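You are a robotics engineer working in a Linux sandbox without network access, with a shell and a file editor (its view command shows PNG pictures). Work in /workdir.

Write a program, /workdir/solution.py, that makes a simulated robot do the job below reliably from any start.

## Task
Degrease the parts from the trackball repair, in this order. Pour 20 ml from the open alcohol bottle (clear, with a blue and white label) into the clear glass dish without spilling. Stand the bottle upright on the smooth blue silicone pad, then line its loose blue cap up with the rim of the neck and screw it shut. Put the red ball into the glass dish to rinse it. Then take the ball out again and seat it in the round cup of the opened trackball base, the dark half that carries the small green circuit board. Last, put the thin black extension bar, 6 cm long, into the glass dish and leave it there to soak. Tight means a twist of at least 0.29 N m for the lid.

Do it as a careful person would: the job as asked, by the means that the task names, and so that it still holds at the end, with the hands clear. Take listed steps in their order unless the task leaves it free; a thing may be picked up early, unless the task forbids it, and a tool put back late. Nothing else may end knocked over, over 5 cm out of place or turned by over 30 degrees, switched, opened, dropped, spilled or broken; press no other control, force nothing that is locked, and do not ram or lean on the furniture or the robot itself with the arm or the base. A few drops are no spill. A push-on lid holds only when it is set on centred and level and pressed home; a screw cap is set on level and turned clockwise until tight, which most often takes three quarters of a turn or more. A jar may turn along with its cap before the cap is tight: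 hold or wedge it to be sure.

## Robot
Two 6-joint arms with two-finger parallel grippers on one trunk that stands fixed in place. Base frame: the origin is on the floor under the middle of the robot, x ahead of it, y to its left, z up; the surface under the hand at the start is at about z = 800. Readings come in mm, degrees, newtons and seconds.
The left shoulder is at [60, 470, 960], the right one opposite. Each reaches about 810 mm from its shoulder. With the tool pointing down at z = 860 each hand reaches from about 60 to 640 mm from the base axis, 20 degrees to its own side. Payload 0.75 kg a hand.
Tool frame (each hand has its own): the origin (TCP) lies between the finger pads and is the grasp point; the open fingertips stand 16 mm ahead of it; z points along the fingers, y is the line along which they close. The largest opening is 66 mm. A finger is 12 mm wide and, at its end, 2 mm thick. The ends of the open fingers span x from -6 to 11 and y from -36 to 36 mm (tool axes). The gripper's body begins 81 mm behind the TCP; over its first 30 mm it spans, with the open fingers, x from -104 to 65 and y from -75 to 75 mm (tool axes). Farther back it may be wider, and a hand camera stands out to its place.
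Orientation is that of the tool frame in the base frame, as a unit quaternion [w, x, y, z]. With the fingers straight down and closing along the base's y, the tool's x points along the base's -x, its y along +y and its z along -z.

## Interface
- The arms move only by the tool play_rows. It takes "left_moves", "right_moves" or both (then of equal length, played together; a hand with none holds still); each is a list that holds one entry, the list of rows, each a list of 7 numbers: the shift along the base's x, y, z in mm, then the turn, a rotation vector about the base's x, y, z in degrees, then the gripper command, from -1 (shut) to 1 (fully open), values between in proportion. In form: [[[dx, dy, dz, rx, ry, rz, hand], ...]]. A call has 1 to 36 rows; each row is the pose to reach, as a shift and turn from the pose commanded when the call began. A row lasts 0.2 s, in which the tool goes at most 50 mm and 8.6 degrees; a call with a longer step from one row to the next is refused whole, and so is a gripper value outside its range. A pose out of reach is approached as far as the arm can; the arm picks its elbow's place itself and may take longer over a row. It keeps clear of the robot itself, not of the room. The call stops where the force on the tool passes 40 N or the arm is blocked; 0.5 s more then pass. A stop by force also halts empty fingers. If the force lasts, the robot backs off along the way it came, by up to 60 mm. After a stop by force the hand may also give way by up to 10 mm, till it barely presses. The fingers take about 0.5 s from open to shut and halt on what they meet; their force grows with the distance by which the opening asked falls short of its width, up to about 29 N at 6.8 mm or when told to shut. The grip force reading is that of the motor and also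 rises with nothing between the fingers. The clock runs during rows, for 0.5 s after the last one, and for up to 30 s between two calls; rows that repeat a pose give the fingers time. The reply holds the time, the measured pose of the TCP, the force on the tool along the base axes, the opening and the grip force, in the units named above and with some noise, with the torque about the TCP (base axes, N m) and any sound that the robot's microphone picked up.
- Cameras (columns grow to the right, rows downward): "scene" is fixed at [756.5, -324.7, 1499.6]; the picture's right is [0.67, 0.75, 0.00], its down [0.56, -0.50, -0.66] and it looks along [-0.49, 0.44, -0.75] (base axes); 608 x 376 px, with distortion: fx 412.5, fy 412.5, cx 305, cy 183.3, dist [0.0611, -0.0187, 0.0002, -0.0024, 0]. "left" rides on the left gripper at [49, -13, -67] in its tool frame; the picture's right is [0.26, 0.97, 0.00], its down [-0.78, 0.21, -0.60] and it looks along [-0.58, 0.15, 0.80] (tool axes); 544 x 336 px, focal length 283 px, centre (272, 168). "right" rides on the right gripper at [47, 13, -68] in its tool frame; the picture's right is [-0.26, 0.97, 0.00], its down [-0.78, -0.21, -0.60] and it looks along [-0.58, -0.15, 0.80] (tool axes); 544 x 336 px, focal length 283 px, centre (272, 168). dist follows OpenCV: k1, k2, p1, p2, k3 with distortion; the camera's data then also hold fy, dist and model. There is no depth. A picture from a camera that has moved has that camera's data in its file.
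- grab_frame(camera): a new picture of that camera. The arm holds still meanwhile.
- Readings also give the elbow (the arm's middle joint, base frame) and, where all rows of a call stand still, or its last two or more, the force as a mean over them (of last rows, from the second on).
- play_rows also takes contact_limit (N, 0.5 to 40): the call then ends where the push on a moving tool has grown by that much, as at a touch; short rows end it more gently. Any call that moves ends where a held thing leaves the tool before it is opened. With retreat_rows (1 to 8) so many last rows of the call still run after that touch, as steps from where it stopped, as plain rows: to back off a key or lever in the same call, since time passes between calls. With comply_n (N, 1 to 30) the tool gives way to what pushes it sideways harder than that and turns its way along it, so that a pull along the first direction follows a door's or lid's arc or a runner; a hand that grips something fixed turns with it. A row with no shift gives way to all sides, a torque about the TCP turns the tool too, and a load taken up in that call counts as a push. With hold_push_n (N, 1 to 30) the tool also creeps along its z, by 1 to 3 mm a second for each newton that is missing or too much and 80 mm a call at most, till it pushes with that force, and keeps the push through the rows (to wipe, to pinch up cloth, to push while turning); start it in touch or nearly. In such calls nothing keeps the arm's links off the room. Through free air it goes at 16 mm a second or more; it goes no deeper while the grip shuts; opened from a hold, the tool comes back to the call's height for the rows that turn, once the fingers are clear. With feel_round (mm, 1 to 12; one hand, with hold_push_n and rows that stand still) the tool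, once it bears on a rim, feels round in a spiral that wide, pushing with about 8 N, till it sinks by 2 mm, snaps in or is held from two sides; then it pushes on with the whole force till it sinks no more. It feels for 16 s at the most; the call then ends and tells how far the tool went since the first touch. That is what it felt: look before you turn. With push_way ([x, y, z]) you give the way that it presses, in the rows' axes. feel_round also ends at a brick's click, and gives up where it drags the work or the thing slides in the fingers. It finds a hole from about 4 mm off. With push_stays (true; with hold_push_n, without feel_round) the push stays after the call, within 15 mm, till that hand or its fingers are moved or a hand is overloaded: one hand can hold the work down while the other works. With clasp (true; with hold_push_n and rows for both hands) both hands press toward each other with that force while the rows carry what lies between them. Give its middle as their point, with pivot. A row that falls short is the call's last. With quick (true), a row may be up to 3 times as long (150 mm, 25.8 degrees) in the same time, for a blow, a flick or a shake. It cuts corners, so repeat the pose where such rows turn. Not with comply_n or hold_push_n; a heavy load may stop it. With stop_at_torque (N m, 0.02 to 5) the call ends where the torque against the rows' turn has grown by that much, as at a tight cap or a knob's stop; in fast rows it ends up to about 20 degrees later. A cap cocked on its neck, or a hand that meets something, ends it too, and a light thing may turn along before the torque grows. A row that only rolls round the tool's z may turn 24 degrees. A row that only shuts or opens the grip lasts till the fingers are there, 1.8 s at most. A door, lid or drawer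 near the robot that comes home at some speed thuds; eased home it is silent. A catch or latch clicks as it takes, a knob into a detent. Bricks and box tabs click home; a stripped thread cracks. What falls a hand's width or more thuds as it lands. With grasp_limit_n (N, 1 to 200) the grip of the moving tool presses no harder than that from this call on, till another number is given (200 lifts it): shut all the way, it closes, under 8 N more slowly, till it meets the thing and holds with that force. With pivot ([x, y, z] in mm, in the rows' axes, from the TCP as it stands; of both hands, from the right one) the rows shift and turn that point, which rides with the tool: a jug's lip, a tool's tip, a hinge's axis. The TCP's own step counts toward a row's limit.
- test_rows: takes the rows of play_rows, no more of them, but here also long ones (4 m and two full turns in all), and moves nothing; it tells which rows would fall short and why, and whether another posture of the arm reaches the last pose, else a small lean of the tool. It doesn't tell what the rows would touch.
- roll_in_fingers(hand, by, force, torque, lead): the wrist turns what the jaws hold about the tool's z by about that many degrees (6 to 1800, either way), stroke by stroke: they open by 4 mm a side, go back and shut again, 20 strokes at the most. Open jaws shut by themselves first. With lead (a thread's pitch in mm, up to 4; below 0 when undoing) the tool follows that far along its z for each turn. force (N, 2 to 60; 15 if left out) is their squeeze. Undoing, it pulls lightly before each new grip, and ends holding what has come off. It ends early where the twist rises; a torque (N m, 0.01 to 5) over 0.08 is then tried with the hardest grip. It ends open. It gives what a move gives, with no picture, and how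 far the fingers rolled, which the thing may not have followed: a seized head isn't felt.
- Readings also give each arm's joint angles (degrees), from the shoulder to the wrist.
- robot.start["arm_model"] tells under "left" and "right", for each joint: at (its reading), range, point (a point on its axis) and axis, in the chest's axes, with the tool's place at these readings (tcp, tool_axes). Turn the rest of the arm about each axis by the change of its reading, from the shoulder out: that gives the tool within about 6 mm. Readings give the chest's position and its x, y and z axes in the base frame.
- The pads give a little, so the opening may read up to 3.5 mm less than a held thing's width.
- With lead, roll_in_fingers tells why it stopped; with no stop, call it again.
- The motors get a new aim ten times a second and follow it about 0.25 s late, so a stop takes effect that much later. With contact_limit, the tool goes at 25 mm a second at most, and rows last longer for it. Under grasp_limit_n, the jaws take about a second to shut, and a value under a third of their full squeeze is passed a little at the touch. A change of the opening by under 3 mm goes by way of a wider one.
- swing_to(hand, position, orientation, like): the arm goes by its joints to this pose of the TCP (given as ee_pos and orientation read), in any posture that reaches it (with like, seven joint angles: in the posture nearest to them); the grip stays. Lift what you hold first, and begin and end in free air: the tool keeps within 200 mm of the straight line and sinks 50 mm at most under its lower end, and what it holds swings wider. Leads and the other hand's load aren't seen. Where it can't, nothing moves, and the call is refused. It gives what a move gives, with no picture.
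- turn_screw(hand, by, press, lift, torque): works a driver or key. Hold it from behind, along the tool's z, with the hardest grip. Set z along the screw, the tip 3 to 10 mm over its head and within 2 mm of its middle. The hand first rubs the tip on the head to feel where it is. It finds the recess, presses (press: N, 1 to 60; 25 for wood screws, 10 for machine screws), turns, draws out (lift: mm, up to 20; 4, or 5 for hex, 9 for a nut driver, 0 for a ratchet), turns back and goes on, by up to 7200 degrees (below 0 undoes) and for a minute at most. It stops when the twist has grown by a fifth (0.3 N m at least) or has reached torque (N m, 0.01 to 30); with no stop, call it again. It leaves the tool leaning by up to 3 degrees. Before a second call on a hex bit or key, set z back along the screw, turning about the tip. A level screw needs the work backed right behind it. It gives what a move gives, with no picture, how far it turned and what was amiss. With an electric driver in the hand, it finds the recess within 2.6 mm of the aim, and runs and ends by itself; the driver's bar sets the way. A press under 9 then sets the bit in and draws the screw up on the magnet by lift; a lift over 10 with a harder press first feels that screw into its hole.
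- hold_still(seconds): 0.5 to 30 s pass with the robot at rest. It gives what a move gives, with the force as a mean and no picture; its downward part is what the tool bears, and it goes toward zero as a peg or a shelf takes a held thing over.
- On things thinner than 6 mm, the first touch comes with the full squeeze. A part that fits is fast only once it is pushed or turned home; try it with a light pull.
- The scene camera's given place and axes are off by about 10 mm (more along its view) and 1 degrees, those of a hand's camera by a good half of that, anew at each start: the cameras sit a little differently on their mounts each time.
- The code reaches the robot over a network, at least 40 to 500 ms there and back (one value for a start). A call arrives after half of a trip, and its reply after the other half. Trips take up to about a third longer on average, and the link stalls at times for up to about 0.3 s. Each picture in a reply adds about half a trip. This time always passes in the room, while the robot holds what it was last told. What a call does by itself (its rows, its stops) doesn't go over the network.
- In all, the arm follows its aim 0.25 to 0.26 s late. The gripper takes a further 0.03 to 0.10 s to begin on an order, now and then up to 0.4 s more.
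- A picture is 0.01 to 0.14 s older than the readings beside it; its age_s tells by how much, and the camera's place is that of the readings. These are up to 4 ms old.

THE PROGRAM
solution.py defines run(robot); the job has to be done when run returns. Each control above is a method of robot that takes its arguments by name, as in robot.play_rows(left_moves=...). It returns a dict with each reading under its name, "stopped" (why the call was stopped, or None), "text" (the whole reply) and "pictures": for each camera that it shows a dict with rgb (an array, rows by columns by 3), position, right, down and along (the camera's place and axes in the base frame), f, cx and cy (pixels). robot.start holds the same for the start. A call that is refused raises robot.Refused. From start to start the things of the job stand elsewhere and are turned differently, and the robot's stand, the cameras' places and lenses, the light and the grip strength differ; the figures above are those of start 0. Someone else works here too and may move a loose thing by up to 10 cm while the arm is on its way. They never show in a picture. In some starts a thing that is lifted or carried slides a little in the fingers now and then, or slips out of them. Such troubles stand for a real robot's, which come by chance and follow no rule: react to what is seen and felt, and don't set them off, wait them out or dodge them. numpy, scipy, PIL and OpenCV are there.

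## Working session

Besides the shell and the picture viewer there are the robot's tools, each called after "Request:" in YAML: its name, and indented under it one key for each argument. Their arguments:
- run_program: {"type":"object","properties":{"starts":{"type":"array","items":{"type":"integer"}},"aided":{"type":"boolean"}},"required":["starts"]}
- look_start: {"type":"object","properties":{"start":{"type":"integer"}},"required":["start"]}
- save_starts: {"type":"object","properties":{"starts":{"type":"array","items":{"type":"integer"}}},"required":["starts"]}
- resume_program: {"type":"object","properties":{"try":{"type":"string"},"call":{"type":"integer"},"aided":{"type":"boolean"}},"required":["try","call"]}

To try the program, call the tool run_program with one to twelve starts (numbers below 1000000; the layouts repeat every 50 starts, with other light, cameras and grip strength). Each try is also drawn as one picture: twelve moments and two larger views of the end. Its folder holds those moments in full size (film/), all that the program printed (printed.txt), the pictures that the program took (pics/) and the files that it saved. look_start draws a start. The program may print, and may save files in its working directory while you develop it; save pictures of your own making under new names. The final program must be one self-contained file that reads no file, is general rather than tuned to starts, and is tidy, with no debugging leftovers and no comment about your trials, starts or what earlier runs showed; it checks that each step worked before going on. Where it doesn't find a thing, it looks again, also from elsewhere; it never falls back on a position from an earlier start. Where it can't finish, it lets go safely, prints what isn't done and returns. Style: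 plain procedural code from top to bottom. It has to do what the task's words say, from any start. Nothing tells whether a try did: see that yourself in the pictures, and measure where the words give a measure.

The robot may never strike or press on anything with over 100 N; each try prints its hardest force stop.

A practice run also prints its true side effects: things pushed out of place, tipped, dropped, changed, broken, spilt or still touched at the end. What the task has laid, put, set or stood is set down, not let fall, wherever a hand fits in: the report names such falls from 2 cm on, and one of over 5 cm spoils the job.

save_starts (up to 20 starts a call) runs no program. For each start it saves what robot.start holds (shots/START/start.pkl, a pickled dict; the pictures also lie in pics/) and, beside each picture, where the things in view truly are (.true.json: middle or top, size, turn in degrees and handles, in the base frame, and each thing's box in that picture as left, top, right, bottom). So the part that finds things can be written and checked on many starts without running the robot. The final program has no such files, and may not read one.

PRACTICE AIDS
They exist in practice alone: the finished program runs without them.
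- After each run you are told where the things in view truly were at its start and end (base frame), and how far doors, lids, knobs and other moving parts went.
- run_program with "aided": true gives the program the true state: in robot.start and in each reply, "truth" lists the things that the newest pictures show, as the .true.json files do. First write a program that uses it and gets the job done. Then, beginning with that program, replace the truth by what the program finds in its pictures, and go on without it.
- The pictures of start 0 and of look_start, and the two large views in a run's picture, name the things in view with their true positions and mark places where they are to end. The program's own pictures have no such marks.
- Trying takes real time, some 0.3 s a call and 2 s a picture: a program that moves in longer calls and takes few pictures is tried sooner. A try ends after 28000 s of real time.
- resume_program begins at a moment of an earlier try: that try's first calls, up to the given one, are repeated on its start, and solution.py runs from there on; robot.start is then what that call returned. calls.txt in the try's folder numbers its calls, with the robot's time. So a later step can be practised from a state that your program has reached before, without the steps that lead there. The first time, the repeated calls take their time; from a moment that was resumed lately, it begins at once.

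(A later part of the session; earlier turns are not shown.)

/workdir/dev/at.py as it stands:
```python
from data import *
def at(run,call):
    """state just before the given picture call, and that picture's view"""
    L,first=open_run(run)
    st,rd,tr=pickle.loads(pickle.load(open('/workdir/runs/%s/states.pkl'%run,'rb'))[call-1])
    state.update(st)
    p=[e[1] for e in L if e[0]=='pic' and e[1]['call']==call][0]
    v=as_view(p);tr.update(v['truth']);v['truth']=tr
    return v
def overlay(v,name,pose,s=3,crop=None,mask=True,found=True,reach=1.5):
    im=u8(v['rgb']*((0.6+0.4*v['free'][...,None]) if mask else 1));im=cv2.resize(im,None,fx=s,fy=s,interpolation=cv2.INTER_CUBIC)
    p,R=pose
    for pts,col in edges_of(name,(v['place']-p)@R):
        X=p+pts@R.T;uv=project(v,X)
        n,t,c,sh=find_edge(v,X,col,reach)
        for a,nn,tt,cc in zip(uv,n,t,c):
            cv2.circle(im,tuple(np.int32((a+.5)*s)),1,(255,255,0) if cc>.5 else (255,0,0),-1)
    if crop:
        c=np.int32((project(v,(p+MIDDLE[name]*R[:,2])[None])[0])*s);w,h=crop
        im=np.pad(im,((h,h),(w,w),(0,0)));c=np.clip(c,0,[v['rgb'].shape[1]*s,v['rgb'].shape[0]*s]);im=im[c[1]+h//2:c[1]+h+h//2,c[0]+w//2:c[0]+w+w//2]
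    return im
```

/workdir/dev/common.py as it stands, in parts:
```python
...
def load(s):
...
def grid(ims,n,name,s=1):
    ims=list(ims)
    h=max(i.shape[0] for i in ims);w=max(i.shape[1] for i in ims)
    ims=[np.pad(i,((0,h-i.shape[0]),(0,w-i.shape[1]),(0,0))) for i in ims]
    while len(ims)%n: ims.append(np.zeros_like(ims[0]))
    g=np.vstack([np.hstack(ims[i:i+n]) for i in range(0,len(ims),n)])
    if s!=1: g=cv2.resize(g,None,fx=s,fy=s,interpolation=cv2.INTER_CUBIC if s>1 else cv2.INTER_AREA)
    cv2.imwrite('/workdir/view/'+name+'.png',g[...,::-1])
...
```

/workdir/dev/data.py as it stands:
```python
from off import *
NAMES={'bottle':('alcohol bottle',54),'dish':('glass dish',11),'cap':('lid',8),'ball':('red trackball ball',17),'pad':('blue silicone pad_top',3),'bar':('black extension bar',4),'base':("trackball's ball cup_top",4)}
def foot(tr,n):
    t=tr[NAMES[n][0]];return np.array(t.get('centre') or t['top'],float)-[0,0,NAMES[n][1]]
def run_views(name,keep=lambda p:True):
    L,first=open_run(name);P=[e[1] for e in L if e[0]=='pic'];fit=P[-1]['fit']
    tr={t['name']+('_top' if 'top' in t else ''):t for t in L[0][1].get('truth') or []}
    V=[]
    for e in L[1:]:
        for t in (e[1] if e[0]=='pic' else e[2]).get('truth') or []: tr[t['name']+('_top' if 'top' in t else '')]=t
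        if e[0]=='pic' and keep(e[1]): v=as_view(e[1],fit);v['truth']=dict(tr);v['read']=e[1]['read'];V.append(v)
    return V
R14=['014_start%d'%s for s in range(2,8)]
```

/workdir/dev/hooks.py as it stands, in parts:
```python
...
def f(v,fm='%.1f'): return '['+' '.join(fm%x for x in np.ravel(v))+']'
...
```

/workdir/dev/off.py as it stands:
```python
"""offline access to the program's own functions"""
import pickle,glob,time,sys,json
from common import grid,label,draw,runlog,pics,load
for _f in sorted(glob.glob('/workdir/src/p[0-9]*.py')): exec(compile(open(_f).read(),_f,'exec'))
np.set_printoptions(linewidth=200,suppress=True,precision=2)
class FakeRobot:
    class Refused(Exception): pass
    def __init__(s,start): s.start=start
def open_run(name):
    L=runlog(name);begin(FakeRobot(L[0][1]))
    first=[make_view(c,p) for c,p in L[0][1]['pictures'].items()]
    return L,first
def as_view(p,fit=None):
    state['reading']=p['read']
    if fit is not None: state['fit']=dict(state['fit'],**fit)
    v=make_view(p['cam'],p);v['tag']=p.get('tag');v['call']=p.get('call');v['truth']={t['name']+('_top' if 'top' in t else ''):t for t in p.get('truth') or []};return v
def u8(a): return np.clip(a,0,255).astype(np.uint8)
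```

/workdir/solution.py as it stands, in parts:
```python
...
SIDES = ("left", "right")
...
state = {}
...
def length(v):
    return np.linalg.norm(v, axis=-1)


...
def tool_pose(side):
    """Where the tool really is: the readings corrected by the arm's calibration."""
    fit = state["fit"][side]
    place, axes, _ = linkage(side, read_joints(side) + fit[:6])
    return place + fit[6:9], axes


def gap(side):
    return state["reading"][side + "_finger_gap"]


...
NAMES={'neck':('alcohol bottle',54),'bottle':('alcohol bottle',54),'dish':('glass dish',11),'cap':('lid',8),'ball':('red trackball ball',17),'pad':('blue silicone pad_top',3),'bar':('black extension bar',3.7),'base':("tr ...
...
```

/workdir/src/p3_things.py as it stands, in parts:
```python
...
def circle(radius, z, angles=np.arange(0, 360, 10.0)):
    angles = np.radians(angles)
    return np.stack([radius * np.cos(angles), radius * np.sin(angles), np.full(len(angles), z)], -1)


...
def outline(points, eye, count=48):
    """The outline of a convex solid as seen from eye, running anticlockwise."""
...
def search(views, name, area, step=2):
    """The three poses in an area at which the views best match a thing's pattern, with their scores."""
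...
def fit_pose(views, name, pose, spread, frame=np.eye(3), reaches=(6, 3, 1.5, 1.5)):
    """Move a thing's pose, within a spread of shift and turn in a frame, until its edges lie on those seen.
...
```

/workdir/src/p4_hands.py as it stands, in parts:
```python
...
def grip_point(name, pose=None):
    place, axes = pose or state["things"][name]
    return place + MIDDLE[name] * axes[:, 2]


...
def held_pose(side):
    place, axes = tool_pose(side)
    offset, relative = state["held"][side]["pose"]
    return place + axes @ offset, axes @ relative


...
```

Request:
run_program:
  starts: [3,10,11,12,19,18]
  aided: true

```text
start 3: the program ran to its end; ended at 831 s after 367 calls; force stops 0; side effects: none; picture: runs/020_start3/film.png
truly, at the start (base frame, mm): alcohol bottle middle [254.0, 117.0, 854.0], turned -110.0 degrees; glass dish middle [391.0, -109.0, 811.0], turned 12.0 degrees; blue silicone pad top [420.0, 200.0, 803.0], turned -90.0 degrees; red trackball ball middle [500.0, -140.0, 824.0], turned -90.0 degrees; trackball's ball cup top [591.0, 95.0, 807.0], turned -90.0 degrees; black extension bar middle [558.0, 0.0, 807.0], turned -90.0 degrees; blue silicone pad middle [420.0, 200.0, 801.0], turned -90.0 degrees; lid middle [460.0, 70.0, 808.0], turned -90.0 degrees; small white dish middle [500.0, -140.0, 810.0], turned -90.0 degrees; battery test button middle [512.0, -200.0, 819.0], slid to -0.0 (shut 0.0, open 2.0); battery tester middle [550.0, -200.0, 816.0], turned -90.0 degrees; grey and purple screwdriver middle [645.0, -34.0, 814.0], turned 97.0 degrees; trackball base middle [614.0, 79.0, 814.0], turned -90.0 degrees; cooling fan rotor middle [560.0, -340.0, 810.0], turned to -0.0 degrees (shut 0.0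, open 360.0); small cooling fan middle [560.0, -340.0, 809.0], turned -90.0 degrees; green grid mat middle [651.0, 149.0, 801.0], turned -90.0 degrees
truly, at the end (base frame, mm): alcohol bottle middle [406.0, 177.0, 857.0], turned -139.0 degrees; glass dish middle [392.0, -108.0, 811.0], turned 12.0 degrees; blue silicone pad top [420.0, 200.0, 803.0], turned -90.0 degrees; red trackball ball middle [591.0, 95.0, 824.0], turned -91.0 degrees; trackball's ball cup top [591.0, 95.0, 807.0], turned -90.0 degrees; black extension bar middle [393.0, -109.0, 808.0], turned -73.0 degrees; lid middle [406.0, 177.0, 907.0], turned 5.0 degrees; blue silicone pad middle [420.0, 200.0, 801.0], turned -90.0 degrees; battery test button middle [512.0, -200.0, 819.0], slid to -0.0 (shut 0.0, open 2.0); cooling fan rotor middle [560.0, -340.0, 810.0], turned to -0.0 degrees (shut 0.0, open 360.0); small cooling fan middle [560.0, -340.0, 809.0], turned -90.0 degrees; battery charger middle [570.0, -480.0, 819.0], turned -90.0 degrees; small white dish middle [500.0, -140.0, 810.0], turned -90.0 degrees; battery tester middle [550.0, -200.0, 816.0], turned -90.0 degrees
truly, parts that move: battery test button slides from 0 (shut) to 2 (open) mm: -0 at the start, -0 to -0 on the way, -0 at the end; cooling fan rotor turns from 0 (shut) to 360 (open) degrees: -0 at the start, -0 to -0 on the way, -0 at the end; scroll wheel turns from 0 (shut) to 360 (open) degrees: 0 at the start, 0 to 0 on the way, 0 at the end; battery tester contact slides from 0 (shut) to 3 (open) mm: -0 at the start, -0 to -0 on the way, -0 at the end; crocodile clip jaw turns from 0 (shut) to 24 (open) degrees: -0 at the start, -0 to -0 on the way, -0 at the end; button board screw turns from 0 (shut) to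 360 (open) degrees: 360 at the start, 360 to 360 on the way, 360 at the end; right silver button slides from 0 (shut) to 0 (open) mm: -0 at the start, -0 to -0 on the way, -0 at the end; left silver button slides from 0 (shut) to 0 (open) mm: -0 at the start, -0 to -0 on the way, -0 at the end
Setback: the bottle is no longer where it was.
Setback: the bottle is no longer where it was.
Setback: the bottle is no longer where it was.
Poured 21.1 ml.
The job is done.

start 10: the program ran to its end; ended at 638 s after 325 calls; force stops 0; side effects: none; picture: runs/020_start10/film.png
truly, at the start (base frame, mm): alcohol bottle middle [278.0, -1.0, 854.0], turned 128.0 degrees; glass dish middle [312.0, -120.0, 811.0], turned 144.0 degrees; blue silicone pad top [420.0, 150.0, 803.0], turned -90.0 degrees; red trackball ball middle [500.0, -190.0, 824.0], turned -90.0 degrees; trackball's ball cup top [591.0, 45.0, 807.0], turned -90.0 degrees; black extension bar middle [558.0, -50.0, 807.0], turned -90.0 degrees; blue silicone pad middle [420.0, 150.0, 801.0], turned -90.0 degrees; battery test button middle [512.0, -250.0, 819.0], slid to -0.0 (shut 0.0, open 2.0); small white dish middle [500.0, -190.0, 810.0], turned -90.0 degrees; lid middle [460.0, 20.0, 808.0], turned -90.0 degrees; battery tester middle [550.0, -250.0, 816.0], turned -90.0 degrees; cooling fan rotor middle [560.0, -390.0, 810.0], turned to -0.0 degrees (shut 0.0, open 360.0); small cooling fan middle [560.0, -390.0, 809.0], turned -90.0 degrees; grey and purple screwdriver middle [645.0, -84.0, 814.0], turned 97.0 degrees; trackball base middle [614.0, 29.0, 814.0], turned -90.0 degrees; steel screw dish middle [665.0, -285.0, 809.0], turned -90.0 degrees
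truly, at the end (base frame, mm): alcohol bottle middle [409.0, 124.0, 857.0], turned 127.0 degrees; glass dish middle [312.0, -119.0, 811.0], turned 143.0 degrees; blue silicone pad top [420.0, 150.0, 803.0], turned -90.0 degrees; red trackball ball middle [594.0, 47.0, 824.0], turned -25.0 degrees; trackball's ball cup top [594.0, 47.0, 807.0], turned -92.0 degrees; black extension bar middle [311.0, -119.0, 808.0], turned 14.0 degrees; lid middle [409.0, 124.0, 907.0], turned 14.0 degrees; battery test button middle [512.0, -250.0, 819.0], slid to -0.0 (shut 0.0, open 2.0); blue silicone pad middle [420.0, 150.0, 801.0], turned -90.0 degrees; cooling fan rotor middle [560.0, -390.0, 810.0], turned to -0.0 degrees (shut 0.0, open 360.0); small cooling fan middle [560.0, -390.0, 809.0], turned -90.0 degrees; small white dish middle [500.0, -190.0, 810.0], turned -90.0 degrees; battery tester middle [550.0, -250.0, 816.0], turned -90.0 degrees; battery charger middle [570.0, -530.0, 819.0], turned -90.0 degrees
truly, parts that move: battery test button slides from 0 (shut) to 2 (open) mm: -0 at the start, -0 to -0 on the way, -0 at the end; cooling fan rotor turns from 0 (shut) to 360 (open) degrees: -0 at the start, -0 to -0 on the way, -0 at the end; crocodile clip jaw turns from 0 (shut) to 24 (open) degrees: -0 at the start, -0 to -0 on the way, -0 at the end; scroll wheel turns from 0 (shut) to 360 (open) degrees: 0 at the start, 0 to 0 on the way, 0 at the end; battery tester contact slides from 0 (shut) to 3 (open) mm: -0 at the start, -0 to -0 on the way, -0 at the end; button board screw turns from 0 (shut) to 360 (open) degrees: 360 at the start, 360 to 360 on the way, 360 at the end; right silver button slides from 0 (shut) to 0 (open) mm: -0 at the start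, -0 to -0 on the way, -0 at the end; left silver button slides from 0 (shut) to 0 (open) mm: -0 at the start, -0 to -0 on the way, -0 at the end
Poured 24.7 ml.
The job is done.

start 11: the program ran to its end; ended at 682 s after 337 calls; force stops 0; side effects: none; picture: runs/020_start11/film.png
truly, at the start (base frame, mm): alcohol bottle middle [304.0, 108.0, 854.0], turned 137.0 degrees; glass dish middle [361.0, -143.0, 811.0], turned 115.0 degrees; blue silicone pad top [420.0, 150.0, 803.0], turned -90.0 degrees; red trackball ball middle [500.0, -190.0, 824.0], turned -90.0 degrees; trackball's ball cup top [591.0, 45.0, 807.0], turned -90.0 degrees; black extension bar middle [558.0, -50.0, 807.0], turned -90.0 degrees; blue silicone pad middle [420.0, 150.0, 801.0], turned -90.0 degrees; lid middle [460.0, 20.0, 808.0], turned -90.0 degrees; small white dish middle [500.0, -190.0, 810.0], turned -90.0 degrees; battery test button middle [512.0, -250.0, 819.0], slid to -0.0 (shut 0.0, open 2.0); battery tester middle [550.0, -250.0, 816.0], turned -90.0 degrees; trackball base middle [614.0, 29.0, 814.0], turned -90.0 degrees; grey and purple screwdriver middle [645.0, -84.0, 814.0], turned 97.0 degrees; green grid mat middle [651.0, 99.0, 801.0], turned -90.0 degrees; cooling fan rotor middle [560.0, -390.0, 810.0], turned to -0.0 degrees (shut 0.0, open 360.0); small cooling fan middle [560.0, -390.0, 809.0], turned -90.0 degrees
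truly, at the end (base frame, mm): alcohol bottle middle [402.0, 124.0, 857.0], turned 132.0 degrees; glass dish middle [362.0, -142.0, 811.0], turned 115.0 degrees; blue silicone pad top [420.0, 150.0, 803.0], turned -90.0 degrees; red trackball ball middle [591.0, 45.0, 824.0], turned -92.0 degrees; trackball's ball cup top [591.0, 45.0, 807.0], turned -89.0 degrees; black extension bar middle [362.0, -141.0, 808.0], turned 29.0 degrees; lid middle [402.0, 124.0, 907.0], turned 10.0 degrees; battery test button middle [512.0, -250.0, 819.0], slid to -0.0 (shut 0.0, open 2.0); blue silicone pad middle [420.0, 150.0, 801.0], turned -90.0 degrees; cooling fan rotor middle [560.0, -390.0, 810.0], turned to -0.0 degrees (shut 0.0, open 360.0); small cooling fan middle [560.0, -390.0, 809.0], turned -90.0 degrees; small white dish middle [500.0, -190.0, 810.0], turned -90.0 degrees; battery tester middle [550.0, -250.0, 816.0], turned -90.0 degrees; battery charger middle [570.0, -530.0, 819.0], turned -90.0 degrees
truly, parts that move: battery test button slides from 0 (shut) to 2 (open) mm: -0 at the start, -0 to -0 on the way, -0 at the end; cooling fan rotor turns from 0 (shut) to 360 (open) degrees: -0 at the start, -0 to -0 on the way, -0 at the end; crocodile clip jaw turns from 0 (shut) to 24 (open) degrees: -0 at the start, -0 to -0 on the way, -0 at the end; scroll wheel turns from 0 (shut) to 360 (open) degrees: 0 at the start, 0 to 0 on the way, 0 at the end; battery tester contact slides from 0 (shut) to 3 (open) mm: -0 at the start, -0 to -0 on the way, -0 at the end; button board screw turns from 0 (shut) to 360 (open) degrees: 360 at the start, 360 to 360 on the way, 360 at the end; right silver button slides from 0 (shut) to 0 (open) mm: -0 at the start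, -0 to -0 on the way, -0 at the end; left silver button slides from 0 (shut) to 0 (open) mm: -0 at the start, -0 to -0 on the way, -0 at the end
Poured 22.7 ml.
The job is done.

start 12: the program ran to its end; ended at 726 s after 366 calls; force stops 0; side effects: none; picture: runs/020_start12/film.png
truly, at the start (base frame, mm): alcohol bottle middle [409.0, -30.0, 854.0], turned 0.0 degrees; glass dish middle [401.0, -136.0, 811.0], turned -85.0 degrees; blue silicone pad top [420.0, 100.0, 803.0], turned -90.0 degrees; red trackball ball middle [500.0, -240.0, 824.0], turned -90.0 degrees; trackball's ball cup top [591.0, -5.0, 807.0], turned -90.0 degrees; black extension bar middle [558.0, -100.0, 807.0], turned -90.0 degrees; blue silicone pad middle [420.0, 100.0, 801.0], turned -90.0 degrees; lid middle [460.0, -30.0, 808.0], turned -90.0 degrees; small white dish middle [500.0, -240.0, 810.0], turned -90.0 degrees; battery test button middle [512.0, -300.0, 819.0], slid to -0.0 (shut 0.0, open 2.0); trackball base middle [614.0, -21.0, 814.0], turned -90.0 degrees; green grid mat middle [651.0, 49.0, 801.0], turned -90.0 degrees; battery tester middle [550.0, -300.0, 816.0], turned -90.0 degrees; crocodile clip jaw middle [685.0, 97.0, 816.0], turned to -0.0 degrees (shut 0.0, open 24.0); steel crocodile clip middle [685.0, 99.0, 813.0], turned -90.0 degrees; small nut socket middle [685.0, 80.0, 815.0], turned -90.0 degrees
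truly, at the end (base frame, mm): alcohol bottle middle [411.0, 93.0, 857.0], turned 6.0 degrees; glass dish middle [401.0, -136.0, 811.0], turned -85.0 degrees; blue silicone pad top [420.0, 100.0, 803.0], turned -90.0 degrees; red trackball ball middle [591.0, -5.0, 824.0], turned -15.0 degrees; trackball's ball cup top [591.0, -5.0, 807.0], turned -90.0 degrees; black extension bar middle [403.0, -135.0, 808.0], turned -75.0 degrees; lid middle [411.0, 93.0, 907.0], turned -18.0 degrees; battery test button middle [512.0, -300.0, 819.0], slid to -0.0 (shut 0.0, open 2.0); small white dish middle [500.0, -240.0, 810.0], turned -90.0 degrees; battery tester middle [550.0, -300.0, 816.0], turned -90.0 degrees; cooling fan rotor middle [560.0, -440.0, 810.0], turned to -0.0 degrees (shut 0.0, open 360.0); small cooling fan middle [560.0, -440.0, 809.0], turned -90.0 degrees; blue silicone pad middle [420.0, 100.0, 801.0], turned -90.0 degrees; left charger contact middle [568.0, -566.0, 834.0], slid to -0.0 (shut 0.0, open 3.0); charge button middle [540.0, -600.0, 825.0], slid to -0.0 (shut 0.0, open 2.0); right charger contact middle [568.0, -594.0, 834.0], slid to -0.0 (shut 0.0, open 3.0)
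truly, parts that move: battery test button slides from 0 (shut) to 2 (open) mm: -0 at the start, -0 to -0 on the way, -0 at the end; crocodile clip jaw turns from 0 (shut) to 24 (open) degrees: -0 at the start, -0 to -0 on the way, -0 at the end; cooling fan rotor turns from 0 (shut) to 360 (open) degrees: -0 at the start, -0 to -0 on the way, -0 at the end; left charger contact slides from 0 (shut) to 3 (open) mm: -0 at the start, -0 to -0 on the way, -0 at the end; charge button slides from 0 (shut) to 2 (open) mm: -0 at the start, -0 to -0 on the way, -0 at the end; right charger contact slides from 0 (shut) to 3 (open) mm: -0 at the start, -0 to -0 on the way, -0 at the end; scroll wheel turns from 0 (shut) to 360 (open) degrees: 0 at the start, 0 to 0 on the way, 0 at the end; battery tester contact slides from 0 (shut) to 3 (open) mm: -0 at the start, -0 to -0 on the way, -0 at the end
Poured 23.8 ml.
Setback: the bar is no longer where it was.
The job is done.

start 19: the program ran to its end; ended at 368 s after 171 calls; force stops 0; side effects: none; picture: runs/020_start19/film.png
truly, at the start (base frame, mm): alcohol bottle middle [350.0, -104.0, 854.0], turned -132.0 degrees; glass dish middle [447.0, -60.0, 811.0], turned -9.0 degrees; blue silicone pad top [420.0, 150.0, 803.0], turned -90.0 degrees; red trackball ball middle [500.0, -190.0, 824.0], turned -90.0 degrees; trackball's ball cup top [591.0, 45.0, 807.0], turned -90.0 degrees; black extension bar middle [558.0, -50.0, 807.0], turned -90.0 degrees; blue silicone pad middle [420.0, 150.0, 801.0], turned -90.0 degrees; lid middle [460.0, 20.0, 808.0], turned -90.0 degrees; trackball base middle [614.0, 29.0, 814.0], turned -90.0 degrees; small white dish middle [500.0, -190.0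, 810.0], turned -90.0 degrees; battery test button middle [512.0, -250.0, 819.0], slid to -0.0 (shut 0.0, open 2.0); green grid mat middle [651.0, 99.0, 801.0], turned -90.0 degrees; battery tester contact middle [548.0, -250.0, 828.0], slid to -0.0 (shut 0.0, open 3.0); crocodile clip jaw middle [685.0, 147.0, 816.0], turned to -0.0 degrees (shut 0.0, open 24.0); steel crocodile clip middle [685.0, 149.0, 813.0], turned -90.0 degrees; small nut socket middle [685.0, 178.0, 815.0], turned -90.0 degrees
truly, at the end (base frame, mm): alcohol bottle middle [412.0, 138.0, 857.0], turned -119.0 degrees; glass dish middle [447.0, -60.0, 811.0], turned -9.0 degrees; blue silicone pad top [420.0, 150.0, 803.0], turned -90.0 degrees; red trackball ball middle [500.0, -190.0, 824.0], turned -90.0 degrees; trackball's ball cup top [591.0, 45.0, 807.0], turned -90.0 degrees; black extension bar middle [558.0, -50.0, 807.0], turned -90.0 degrees; battery test button middle [512.0, -250.0, 819.0], slid to -0.0 (shut 0.0, open 2.0); blue silicone pad middle [420.0, 150.0, 801.0], turned -90.0 degrees; cooling fan rotor middle [560.0, -390.0, 810.0], turned to -0.0 degrees (shut 0.0, open 360.0); small cooling fan middle [560.0, -390.0, 809.0], turned -90.0 degrees; battery tester contact middle [548.0, -250.0, 828.0], slid to -0.0 (shut 0.0, open 3.0); small white dish middle [500.0, -190.0, 810.0], turned -90.0 degrees; battery tester middle [550.0, -250.0, 816.0], turned -90.0 degrees; battery charger middle [570.0, -530.0, 819.0], turned -90.0 degrees
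truly, parts that move: battery test button slides from 0 (shut) to 2 (open) mm: -0 at the start, -0 to -0 on the way, -0 at the end; battery tester contact slides from 0 (shut) to 3 (open) mm: -0 at the start, -0 to -0 on the way, -0 at the end; crocodile clip jaw turns from 0 (shut) to 24 (open) degrees: -0 at the start, -0 to -0 on the way, -0 at the end; cooling fan rotor turns from 0 (shut) to 360 (open) degrees: -0 at the start, -0 to -0 on the way, -0 at the end; scroll wheel turns from 0 (shut) to 360 (open) degrees: 0 at the start, 0 to 0 on the way, 0 at the end
Setback: the bottle is no longer where it was.
Setback: the bottle is no longer where it was.
Setback: the bottle is no longer where it was.
Setback: the bottle is no longer where it was.
Setback: the bottle is no longer where it was.
Not done, because the bottle is no longer where it was: pour 20 ml into the glass dish; stand the bottle on the pad; screw the cap shut; rinse the ball in the dish; seat the ball in the trackball's cup; leave the bar in the dish; take the hands clear.

start 18: the program ran to its end; ended at 914 s after 381 calls; force stops 0; side effects: none; picture: runs/020_start18/film.png
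truly, at the start (base frame, mm): alcohol bottle middle [262.0, 95.0, 854.0], turned -104.0 degrees; glass dish middle [310.0, -46.0, 811.0], turned -155.0 degrees; blue silicone pad top [420.0, 200.0, 803.0], turned -90.0 degrees; red trackball ball middle [500.0, -140.0, 824.0], turned -90.0 degrees; trackball's ball cup top [591.0, 95.0, 807.0], turned -90.0 degrees; black extension bar middle [558.0, 0.0, 807.0], turned -90.0 degrees; blue silicone pad middle [420.0, 200.0, 801.0], turned -90.0 degrees; lid middle [460.0, 70.0, 808.0], turned -90.0 degrees; small white dish middle [500.0, -140.0, 810.0], turned -90.0 degrees; battery test button middle [512.0, -200.0, 819.0], slid to -0.0 (shut 0.0, open 2.0); battery tester middle [550.0, -200.0, 816.0], turned -90.0 degrees; trackball base middle [614.0, 79.0, 814.0], turned -90.0 degrees
truly, at the end (base frame, mm): alcohol bottle middle [409.0, 175.0, 857.0], turned -122.0 degrees; glass dish middle [310.0, -46.0, 811.0], turned -155.0 degrees; blue silicone pad top [420.0, 200.0, 803.0], turned -90.0 degrees; red trackball ball middle [593.0, 96.0, 824.0], turned -77.0 degrees; trackball's ball cup top [593.0, 96.0, 807.0], turned -91.0 degrees; black extension bar middle [306.0, -47.0, 808.0], turned -79.0 degrees; lid middle [409.0, 175.0, 907.0], turned 30.0 degrees; blue silicone pad middle [420.0, 200.0, 801.0], turned -90.0 degrees; battery test button middle [512.0, -200.0, 819.0], slid to -0.0 (shut 0.0, open 2.0); cooling fan rotor middle [560.0, -340.0, 810.0], turned to -0.0 degrees (shut 0.0, open 360.0); small cooling fan middle [560.0, -340.0, 809.0], turned -90.0 degrees; battery charger middle [570.0, -480.0, 819.0], turned -90.0 degrees; small white dish middle [500.0, -140.0, 810.0],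 turned -90.0 degrees; rechargeable battery middle [516.0, -600.0, 811.0], turned -90.0 degrees; battery tester middle [550.0, -200.0, 816.0], turned -90.0 degrees; rechargeable battery middle [538.0, -600.0, 811.0], turned -90.0 degrees
truly, parts that move: battery test button slides from 0 (shut) to 2 (open) mm: -0 at the start, -0 to -0 on the way, -0 at the end; cooling fan rotor turns from 0 (shut) to 360 (open) degrees: -0 at the start, -0 to -0 on the way, -0 at the end; scroll wheel turns from 0 (shut) to 360 (open) degrees: 0 at the start, 0 to 0 on the way, 0 at the end; battery tester contact slides from 0 (shut) to 3 (open) mm: -0 at the start, -0 to -0 on the way, -0 at the end; crocodile clip jaw turns from 0 (shut) to 24 (open) degrees: -0 at the start, -0 to -0 on the way, -0 at the end; voltage knob turns from 0 (shut) to 270 (open) degrees: 0 at the start, 0 to 0 on the way, 0 at the end; power supply switch turns from -12 (shut) to 12 (open) degrees: -12 at the start, -12 to -12 on the way, -12 at the end; left charger contact slides from 0 (shut) to 3 (open) mm: -0 at the start, -0 to -0 on the way, -0 at the end
Poured 21.1 ml.
The job is done.
```

```bash
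cd /workdir; python3 dev/s.py 020
```

```text
== 020_start3 Poured 21.1 ml. The job is done.  83.29 kin 83.29
   TROUBLE 126 measure_fill the bottle is no longer where it was <= fit 126 bottle r moved [-0.1 0.5 0.6] sup 0.42 vis 0.29 err [4.3 1.2 -0.1] T 0
   repeats [('measure_fill the bottle is no ', 3)]
== 020_start10 Poured 24.7 ml. The job is done.  83.43 kin 83.43
== 020_start11 Poured 22.7 ml. The job is done.  83.14 kin 88.61
== 020_start12 Poured 23.8 ml. The job is done.  83.31 kin 83.31
   TROUBLE 324 soak_bar the bar is no longer where it was <= fit 324 bar r moved [-0.7 -1.2 -0.0] sup 0.33 err [-1.5 -3.1 -0.4] T 90
== 020_start18 Poured 21.1 ml. The job is done.  84.90 kin 82.88
== 020_start19 Not done, because the bottle is no longer where it was: pour 20 ml int 83.33 kin 83.33
   TROUBLE 117 measure_fill the bottle is no longer where it was <= fit 117 bottle r moved [0.5 2.0 0.1] sup 0.43 vis 0.15 err [-2.3 5.7 -1.1] T 0
   repeats [('measure_fill the bottle is no ', 5)]
```

```bash
cd /workdir && ls -ld --time-style=full-iso runs/01[6-9]*/out.txt runs/020*/out.txt solution.py | awk '{print $7,$9}' | cut -c1-8,19-; cat > dev/slip.py <<'E'
"""true pose of held things in the tool frame, where it changes"""
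from at import *
for pat in sys.argv[1:]:
  for d in sorted(glob.glob('/workdir/runs/%s*'%pat)):
    r=d.split('/')[-1];L,_=open_run(r);S=pickle.load(open(d+'/states.pkl','rb'));last={}
    marks=[(int(l.split()[1]),l.split()[3]) for l in open(d+'/out.txt') if l[:2]=='> ' and l[2].isdigit()]
    for c in sorted(S):
        if c==0 or L[c][0]=='pic': continue
        st,rd,tr=pickle.loads(S[c]);state.update(st);state['reading']=rd
        fresh={t['name'] for t in L[c][2].get('truth') or []}
        for side in SIDES:
            if side not in st['held']: last.pop(side,None);continue
            n=st['held'][side]['name']
            if NAMES[n][0] not in fresh: continue
            t=tr[NAMES[n][0]];p,R=tool_pose(side);g=foot(tr,'pad')-st['things']['pad'][0];g[2]=0
            rel=(np.array(t['centre'])-g-p)@R
            kin=np.degrees(np.arccos(np.clip((R@st['held'][side]['from'][1].T)[2,2],-1,1)));dt=t['tilt']-kin if n in('bottle',) else 0
            if side in last and (length(rel-last[side][0])>2.8 or abs(dt-last[side][1])>2.2): print(r,c,[m for k,m in marks if k<c][-1],side,n,(rel-last[side][0]).round(1),'dtilt %.1f'%(dt-last[side][1]),'tilt',t['tilt'],'z',t['centre'][2],'gap',gap(side))
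            last[side]=rel,dt
E
cd dev; python3 slip.py 018 019 020; for s in 11 18; do grep -B2 "< watch" ../runs/020_start$s/out.txt | grep -v "^--" | awk '/fit/{printf "%s %s ",$4,$13; T=$NF} /watch/{print "kin",$5,"T",T}' | tr '\n' ';'; echo; done
```

```text
00:41:50 runs/016_start5/out.txt
01:01:22 runs/017_start5/out.txt
00:58:19 runs/017_start8/out.txt
01:42:30 runs/018_start5/out.txt
01:40:13 runs/018_start8/out.txt
02:08:46 runs/019_start3/out.txt
02:24:20 runs/019_start5/out.txt
02:18:30 runs/019_start8/out.txt
02:13:13 runs/019_start9/out.txt
02:48:03 runs/020_start10/out.txt
02:49:15 runs/020_start11/out.txt
02:49:36 runs/020_start12/out.txt
02:52:30 runs/020_start18/out.txt
02:40:56 runs/020_start19/out.txt
02:52:24 runs/020_start3/out.txt
02:27:47 solution.py
018_start5 242 carry left cap [ 1.5 -2.3  1.6] dtilt 0.0 tilt 1 z 836.0 gap 26.4
018_start5 420 carry left ball [2.8 1.5 2.9] dtilt 0.0 tilt 18 z 854.0 gap 32.4
018_start8 169 set_cap_on left cap [-2.7 -0.8  0.9] dtilt 0.0 tilt 0 z 937.0 gap 26.4
018_start8 213 clear_hands left cap [-2.3  1.6  0.1] dtilt 0.0 tilt 19 z 1055.0 gap 26.4
018_start8 220 carry left cap [ 3.  -2.7 -1.2] dtilt 0.0 tilt 5 z 838.0 gap 26.4
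018_start8 409 carry right bar [ 2.5 -0.1 -1.3] dtilt 0.0 tilt 91 z 830.0 gap 7.1
019_start3 78 tip_out right bottle [-0.6  3.  -4. ] dtilt -0.6 tilt 50 z 884.0 gap 41.1
019_start3 109 stand_bottle right bottle [ 1.2 -3.3  2.8] dtilt -0.5 tilt 11 z 883.0 gap 40.9
019_start5 329 carry left ball [1.4 0.3 3.1] dtilt 0.0 tilt 18 z 846.0 gap 32.4
019_start5 515 carry right bar [ 0.   3.5 -1.2] dtilt 0.0 tilt 72 z 845.0 gap 7.2
019_start8 334 clear_hands left ball [ 0.9  2.3 -1.8] dtilt 0.0 tilt 20 z 1062.0 gap 29.8
020_start10 72 tip_out right bottle [ 3.5 -1.4 -1.4] dtilt 0.4 tilt 62 z 877.0 gap 41.8
020_start11 76 tip_out right bottle [ 1.6 -0.1 -0.3] dtilt -5.5 tilt 45 z 884.0 gap 41.8
020_start11 109 stand_bottle right bottle [ 0.3 -0.3  0.9] dtilt 3.3 tilt 2 z 879.0 gap 41.8
020_start18 297 carry right ball [ 2.3 -2.2 -1. ] dtilt 0.0 tilt 1 z 867.0 gap 32.2
020_start18 329 carry left ball [ 1.8 -1.1 -3.7] dtilt 0.0 tilt 23 z 864.0 gap 32.2
020_start18 364 carry right bar [-1.6 -3.1 -0.9] dtilt 0.0 tilt 90 z 840.0 gap 6.5
020_start19 73 tip_out right bottle [ 2.2 -1.3 -1.5] dtilt -0.6 tilt 65 z 870.0 gap 41.0
020_start19 103 stand_bottle right bottle [-2.3 -2.   0.7] dtilt -0.2 tilt 1 z 882.0 gap 41.0
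020_start3 80 tip_out right bottle [-2.9  2.6 -1.2] dtilt 0.3 tilt 51 z 883.0 gap 41.9
020_start3 111 stand_bottle right bottle [ 0.4 -2.6  2.3] dtilt 0.6 tilt 12 z 884.0 gap 41.7
r 59.4 l 59.2 kin 63.76 T 58;r 74.4 l 73.5 kin 78.87 T 73;r 81.9 l 80.9 kin 86.36 T 81;r 83.5 l 82.4 kin 87.80 T 82;r 84.1 l 83.2 kin 88.61 T 83;r 84.1 l 83.3 kin 88.57 T 83;r 84.3 l 83.2 kin 88.58 T 83;r 84.3 l 83.1 kin 88.61 T 83;
r 65.2 l 65.1 kin 64.08 T 64;r 75.2 l 75.0 kin 74.10 T 74;r 82.2 l 81.9 kin 80.76 T 81;r 83.5 l 83.8 kin 82.24 T 82;r 84.1 l 84.9 kin 82.88 T 83;
```

```bash
cd /workdir && cat > dev/pours.py <<'E'
import glob,re,numpy as np,sys
R=[]
for d in sorted(glob.glob('/workdir/runs/0[1-9]*')):
    if d.split('/')[-1]<(sys.argv[1] if sys.argv[1:] else '017'): continue
    try: L=open(d+'/out.txt').read().split('\n')
    except: continue
    F=[(i,float(l.split()[2])) for i,l in enumerate(L) if l.startswith('< measure_fill')]
    if len(F)<2: continue
    W=[i for i,l in enumerate(L) if l.startswith('< watch')]
    if not W: continue
    after=[f for f in F if f[0]>W[0]]
    if not after: continue
    W=[i for i in W if i<after[0][0]][-2:]
    tl=lambda l:float(re.search(r'tilt ([\d.]+)',l)[1])
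    v=np.mean([[float(L[i].split()[4]),tl(L[i-2]),tl(L[i-1]),float(L[i].split()[2])] for i in W],0)
    before=[f for f in F if f[0]<W[0]][-1][1]
    print(d[-11:],'kin %.1f r %.1f l %.1f used %.1f'%tuple(v),'fill %.1f rest %.1f poured %.1f'%(before,after[0][1],before-after[0][1]));R.append([*v,after[0][1]])
R=np.array(R);eq=83+(57.5-R[:,4])/3.7;ok=abs(R[:,0]-R[:,2])<2
for n,x in (('kin',R[:,0]),('r',R[:,1]),('l',R[:,2]),('r+l',R[:,1:3].mean(1)),('kin+r',R[:,:2].mean(1)),('all',R[:,:3].mean(1)),('used',R[:,3])): print(n,'bias %.2f sd %.2f'%((x-eq)[ok].mean(),(x-eq)[ok].std()),end=' | ')
E
python3 dev/pours.py; cd dev; python3 -c "
from at import *
ims=[]
for r,c in (('020_start3',126),('020_start19',117)):
    v=at(r,c);ims.append(overlay(v,'bottle',state['things']['bottle'],1))
v=at('020_start12',324);p=fit_pose([v],'bar',state['things']['bar'],[3,3,.5,0,0,3])[0];ims.append(overlay(v,'bar',p,3,(544,336)))
grid(ims,3,'a')
"
```

```text
/017_start5 kin 84.5 r 85.2 l 83.2 used 83.2 fill 78.8 rest 53.6 poured 25.2
/017_start8 kin 83.6 r 82.6 l 83.7 used 83.7 fill 77.7 rest 57.5 poured 20.2
/018_start5 kin 83.0 r 84.5 l 82.0 used 83.0 fill 78.8 rest 61.4 poured 17.5
/018_start8 kin 83.3 r 82.1 l 83.4 used 83.3 fill 77.7 rest 57.5 poured 20.2
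/019_start5 kin 83.5 r 85.2 l 83.5 used 83.5 fill 78.0 rest 55.0 poured 23.0
/019_start8 kin 83.3 r 82.1 l 83.6 used 83.3 fill 77.7 rest 55.3 poured 22.4
/019_start9 kin 83.3 r 83.5 l 83.8 used 83.3 fill 78.8 rest 58.6 poured 20.2
020_start10 kin 83.4 r 84.3 l 83.8 used 83.4 fill 78.6 rest 53.9 poured 24.7
020_start11 kin 88.6 r 84.3 l 83.2 used 83.2 fill 78.0 rest 55.3 poured 22.7
020_start12 kin 83.2 r 84.5 l 83.3 used 83.2 fill 78.8 rest 55.0 poured 23.8
020_start18 kin 82.6 r 83.8 l 84.3 used 83.6 fill 78.8 rest 57.8 poured 21.1
/020_start3 kin 83.2 r 82.6 l 83.3 used 83.2 fill 79.1 rest 58.1 poured 21.1
kin bias 0.13 sd 0.49 | r bias 0.45 sd 1.10 | l bias 0.24 sd 0.64 | r+l bias 0.35 sd 0.59 | kin+r bias 0.29 sd 0.65 | all bias 0.28 sd 0.47 | used bias 0.11 sd 0.58 | 
```

View /workdir/view/a.png

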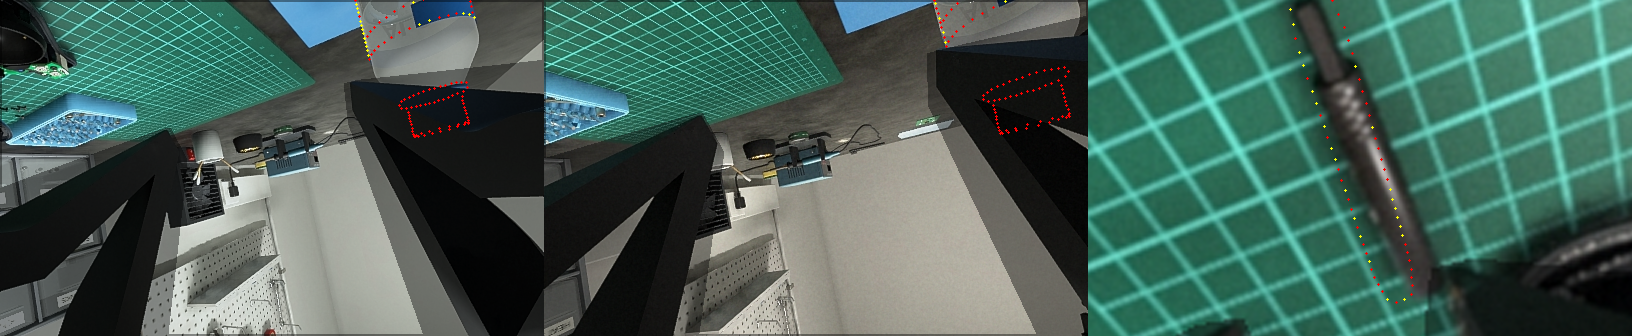

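```bash
cd /workdir/dev && cat > obs.py <<'E'
from at import *
import off,os
D=pickle.load(open('/tmp/obs.pkl','rb')) if os.path.exists('/tmp/obs.pkl') else {}
for d in sorted(glob.glob('/workdir/runs/*')):
    r=d.split('/')[-1]
    if int(r[:3])<17 or r in D or not os.path.exists(d+'/states.pkl'): continue
    L,_=open_run(r);S=pickle.load(open(d+'/states.pkl','rb'));D[r]=[]
    P=[e[1] for e in L if e[0]=='pic' and e[1]['tag']=='watch_tilt']
    for a,b in list(zip(P[::2],P[1::2]))[2:8:2]:
        st,rd,tr=pickle.loads(S[a['call']]);state.update(st);V=[as_view(a),as_view(b)]
        un=tool_pose('right')[1]@st['held']['right']['from'][1].T@st['things']['bottle'][1]
        D[r].append((V,(grip_point('bottle',held_pose('right'))-58*un[:,2],un),tool_pose('right')[1],tr['alcohol bottle']['tilt']))
pickle.dump(D,open('/tmp/obs.pkl','wb'))
e0=off.edges_of
HEEL=np.vstack([circle(18.5,0),circle(20.8,1.5),circle(21.7,4),circle(21.7,14)])
def heel(name,eye):
    o=outline(HEEL,eye,70);k=o[:,2].argmax();o=np.roll(o,-k,0)
    return e0(name,eye)+[(o[o[:,2]<13.5],None)]
tl=lambda R:np.degrees(np.arccos(R[2,2]))
res={}
for nm,ed,views,sp in (('l',e0,[1],[3,1,3,.3,4,.3]),('lheel',heel,[1],[3,1,3,.3,4,.3]),('lheel3',heel,[1],[3,4,3,.1,4,.1]),('r',e0,[0],[5,1.5,5,.3,8,.3])):
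    off.edges_of=ed;o=[]
    for r,X in D.items():
        if X: o.append(np.mean([tl(fit_pose([V[k] for k in views],'bottle',p,sp,R,(6,3,1.5,1))[0][1])-(tl(p[1]) if abs(tl(p[1])-T)<1.2 else T) for V,p,R,T in X]))
    print(nm,np.round(o,1),'%.2f %.2f'%(np.mean(o),np.std(o)))
print('T',np.round([np.mean([T-tl(p[1]) for V,p,R,T in X]) for X in D.values() if X],1))
E
python3 obs.py
```

```text
l [-1.   0.6 -0.9  0.7 -0.1 -0.8  0.7  0.1  0.4  0.3  0.2  1.6  0.7  0.3] 0.20 0.70
lheel [-0.9  0.5 -0.9  0.4 -0.3 -0.7  0.4  0.   0.5  0.   0.1  0.   0.4  0. ] -0.03 0.48
lheel3 [-0.9  0.5 -0.9  0.5 -0.4 -0.7  0.4  0.   0.6 -0.   0.1 -0.   0.4  0. ] -0.04 0.49
r [ 0.9 -1.1  1.4 -1.2 -0.1  1.5 -1.2  0.1  0.8  1.4  1.3  1.1  0.5 -0.5] 0.36 0.97
T [-0.4  0.5 -0.5 -0.1 -0.7 -0.6 -0.1  0.1  0.5 -5.5 -0.   0.2 -0.  -0.3]
```

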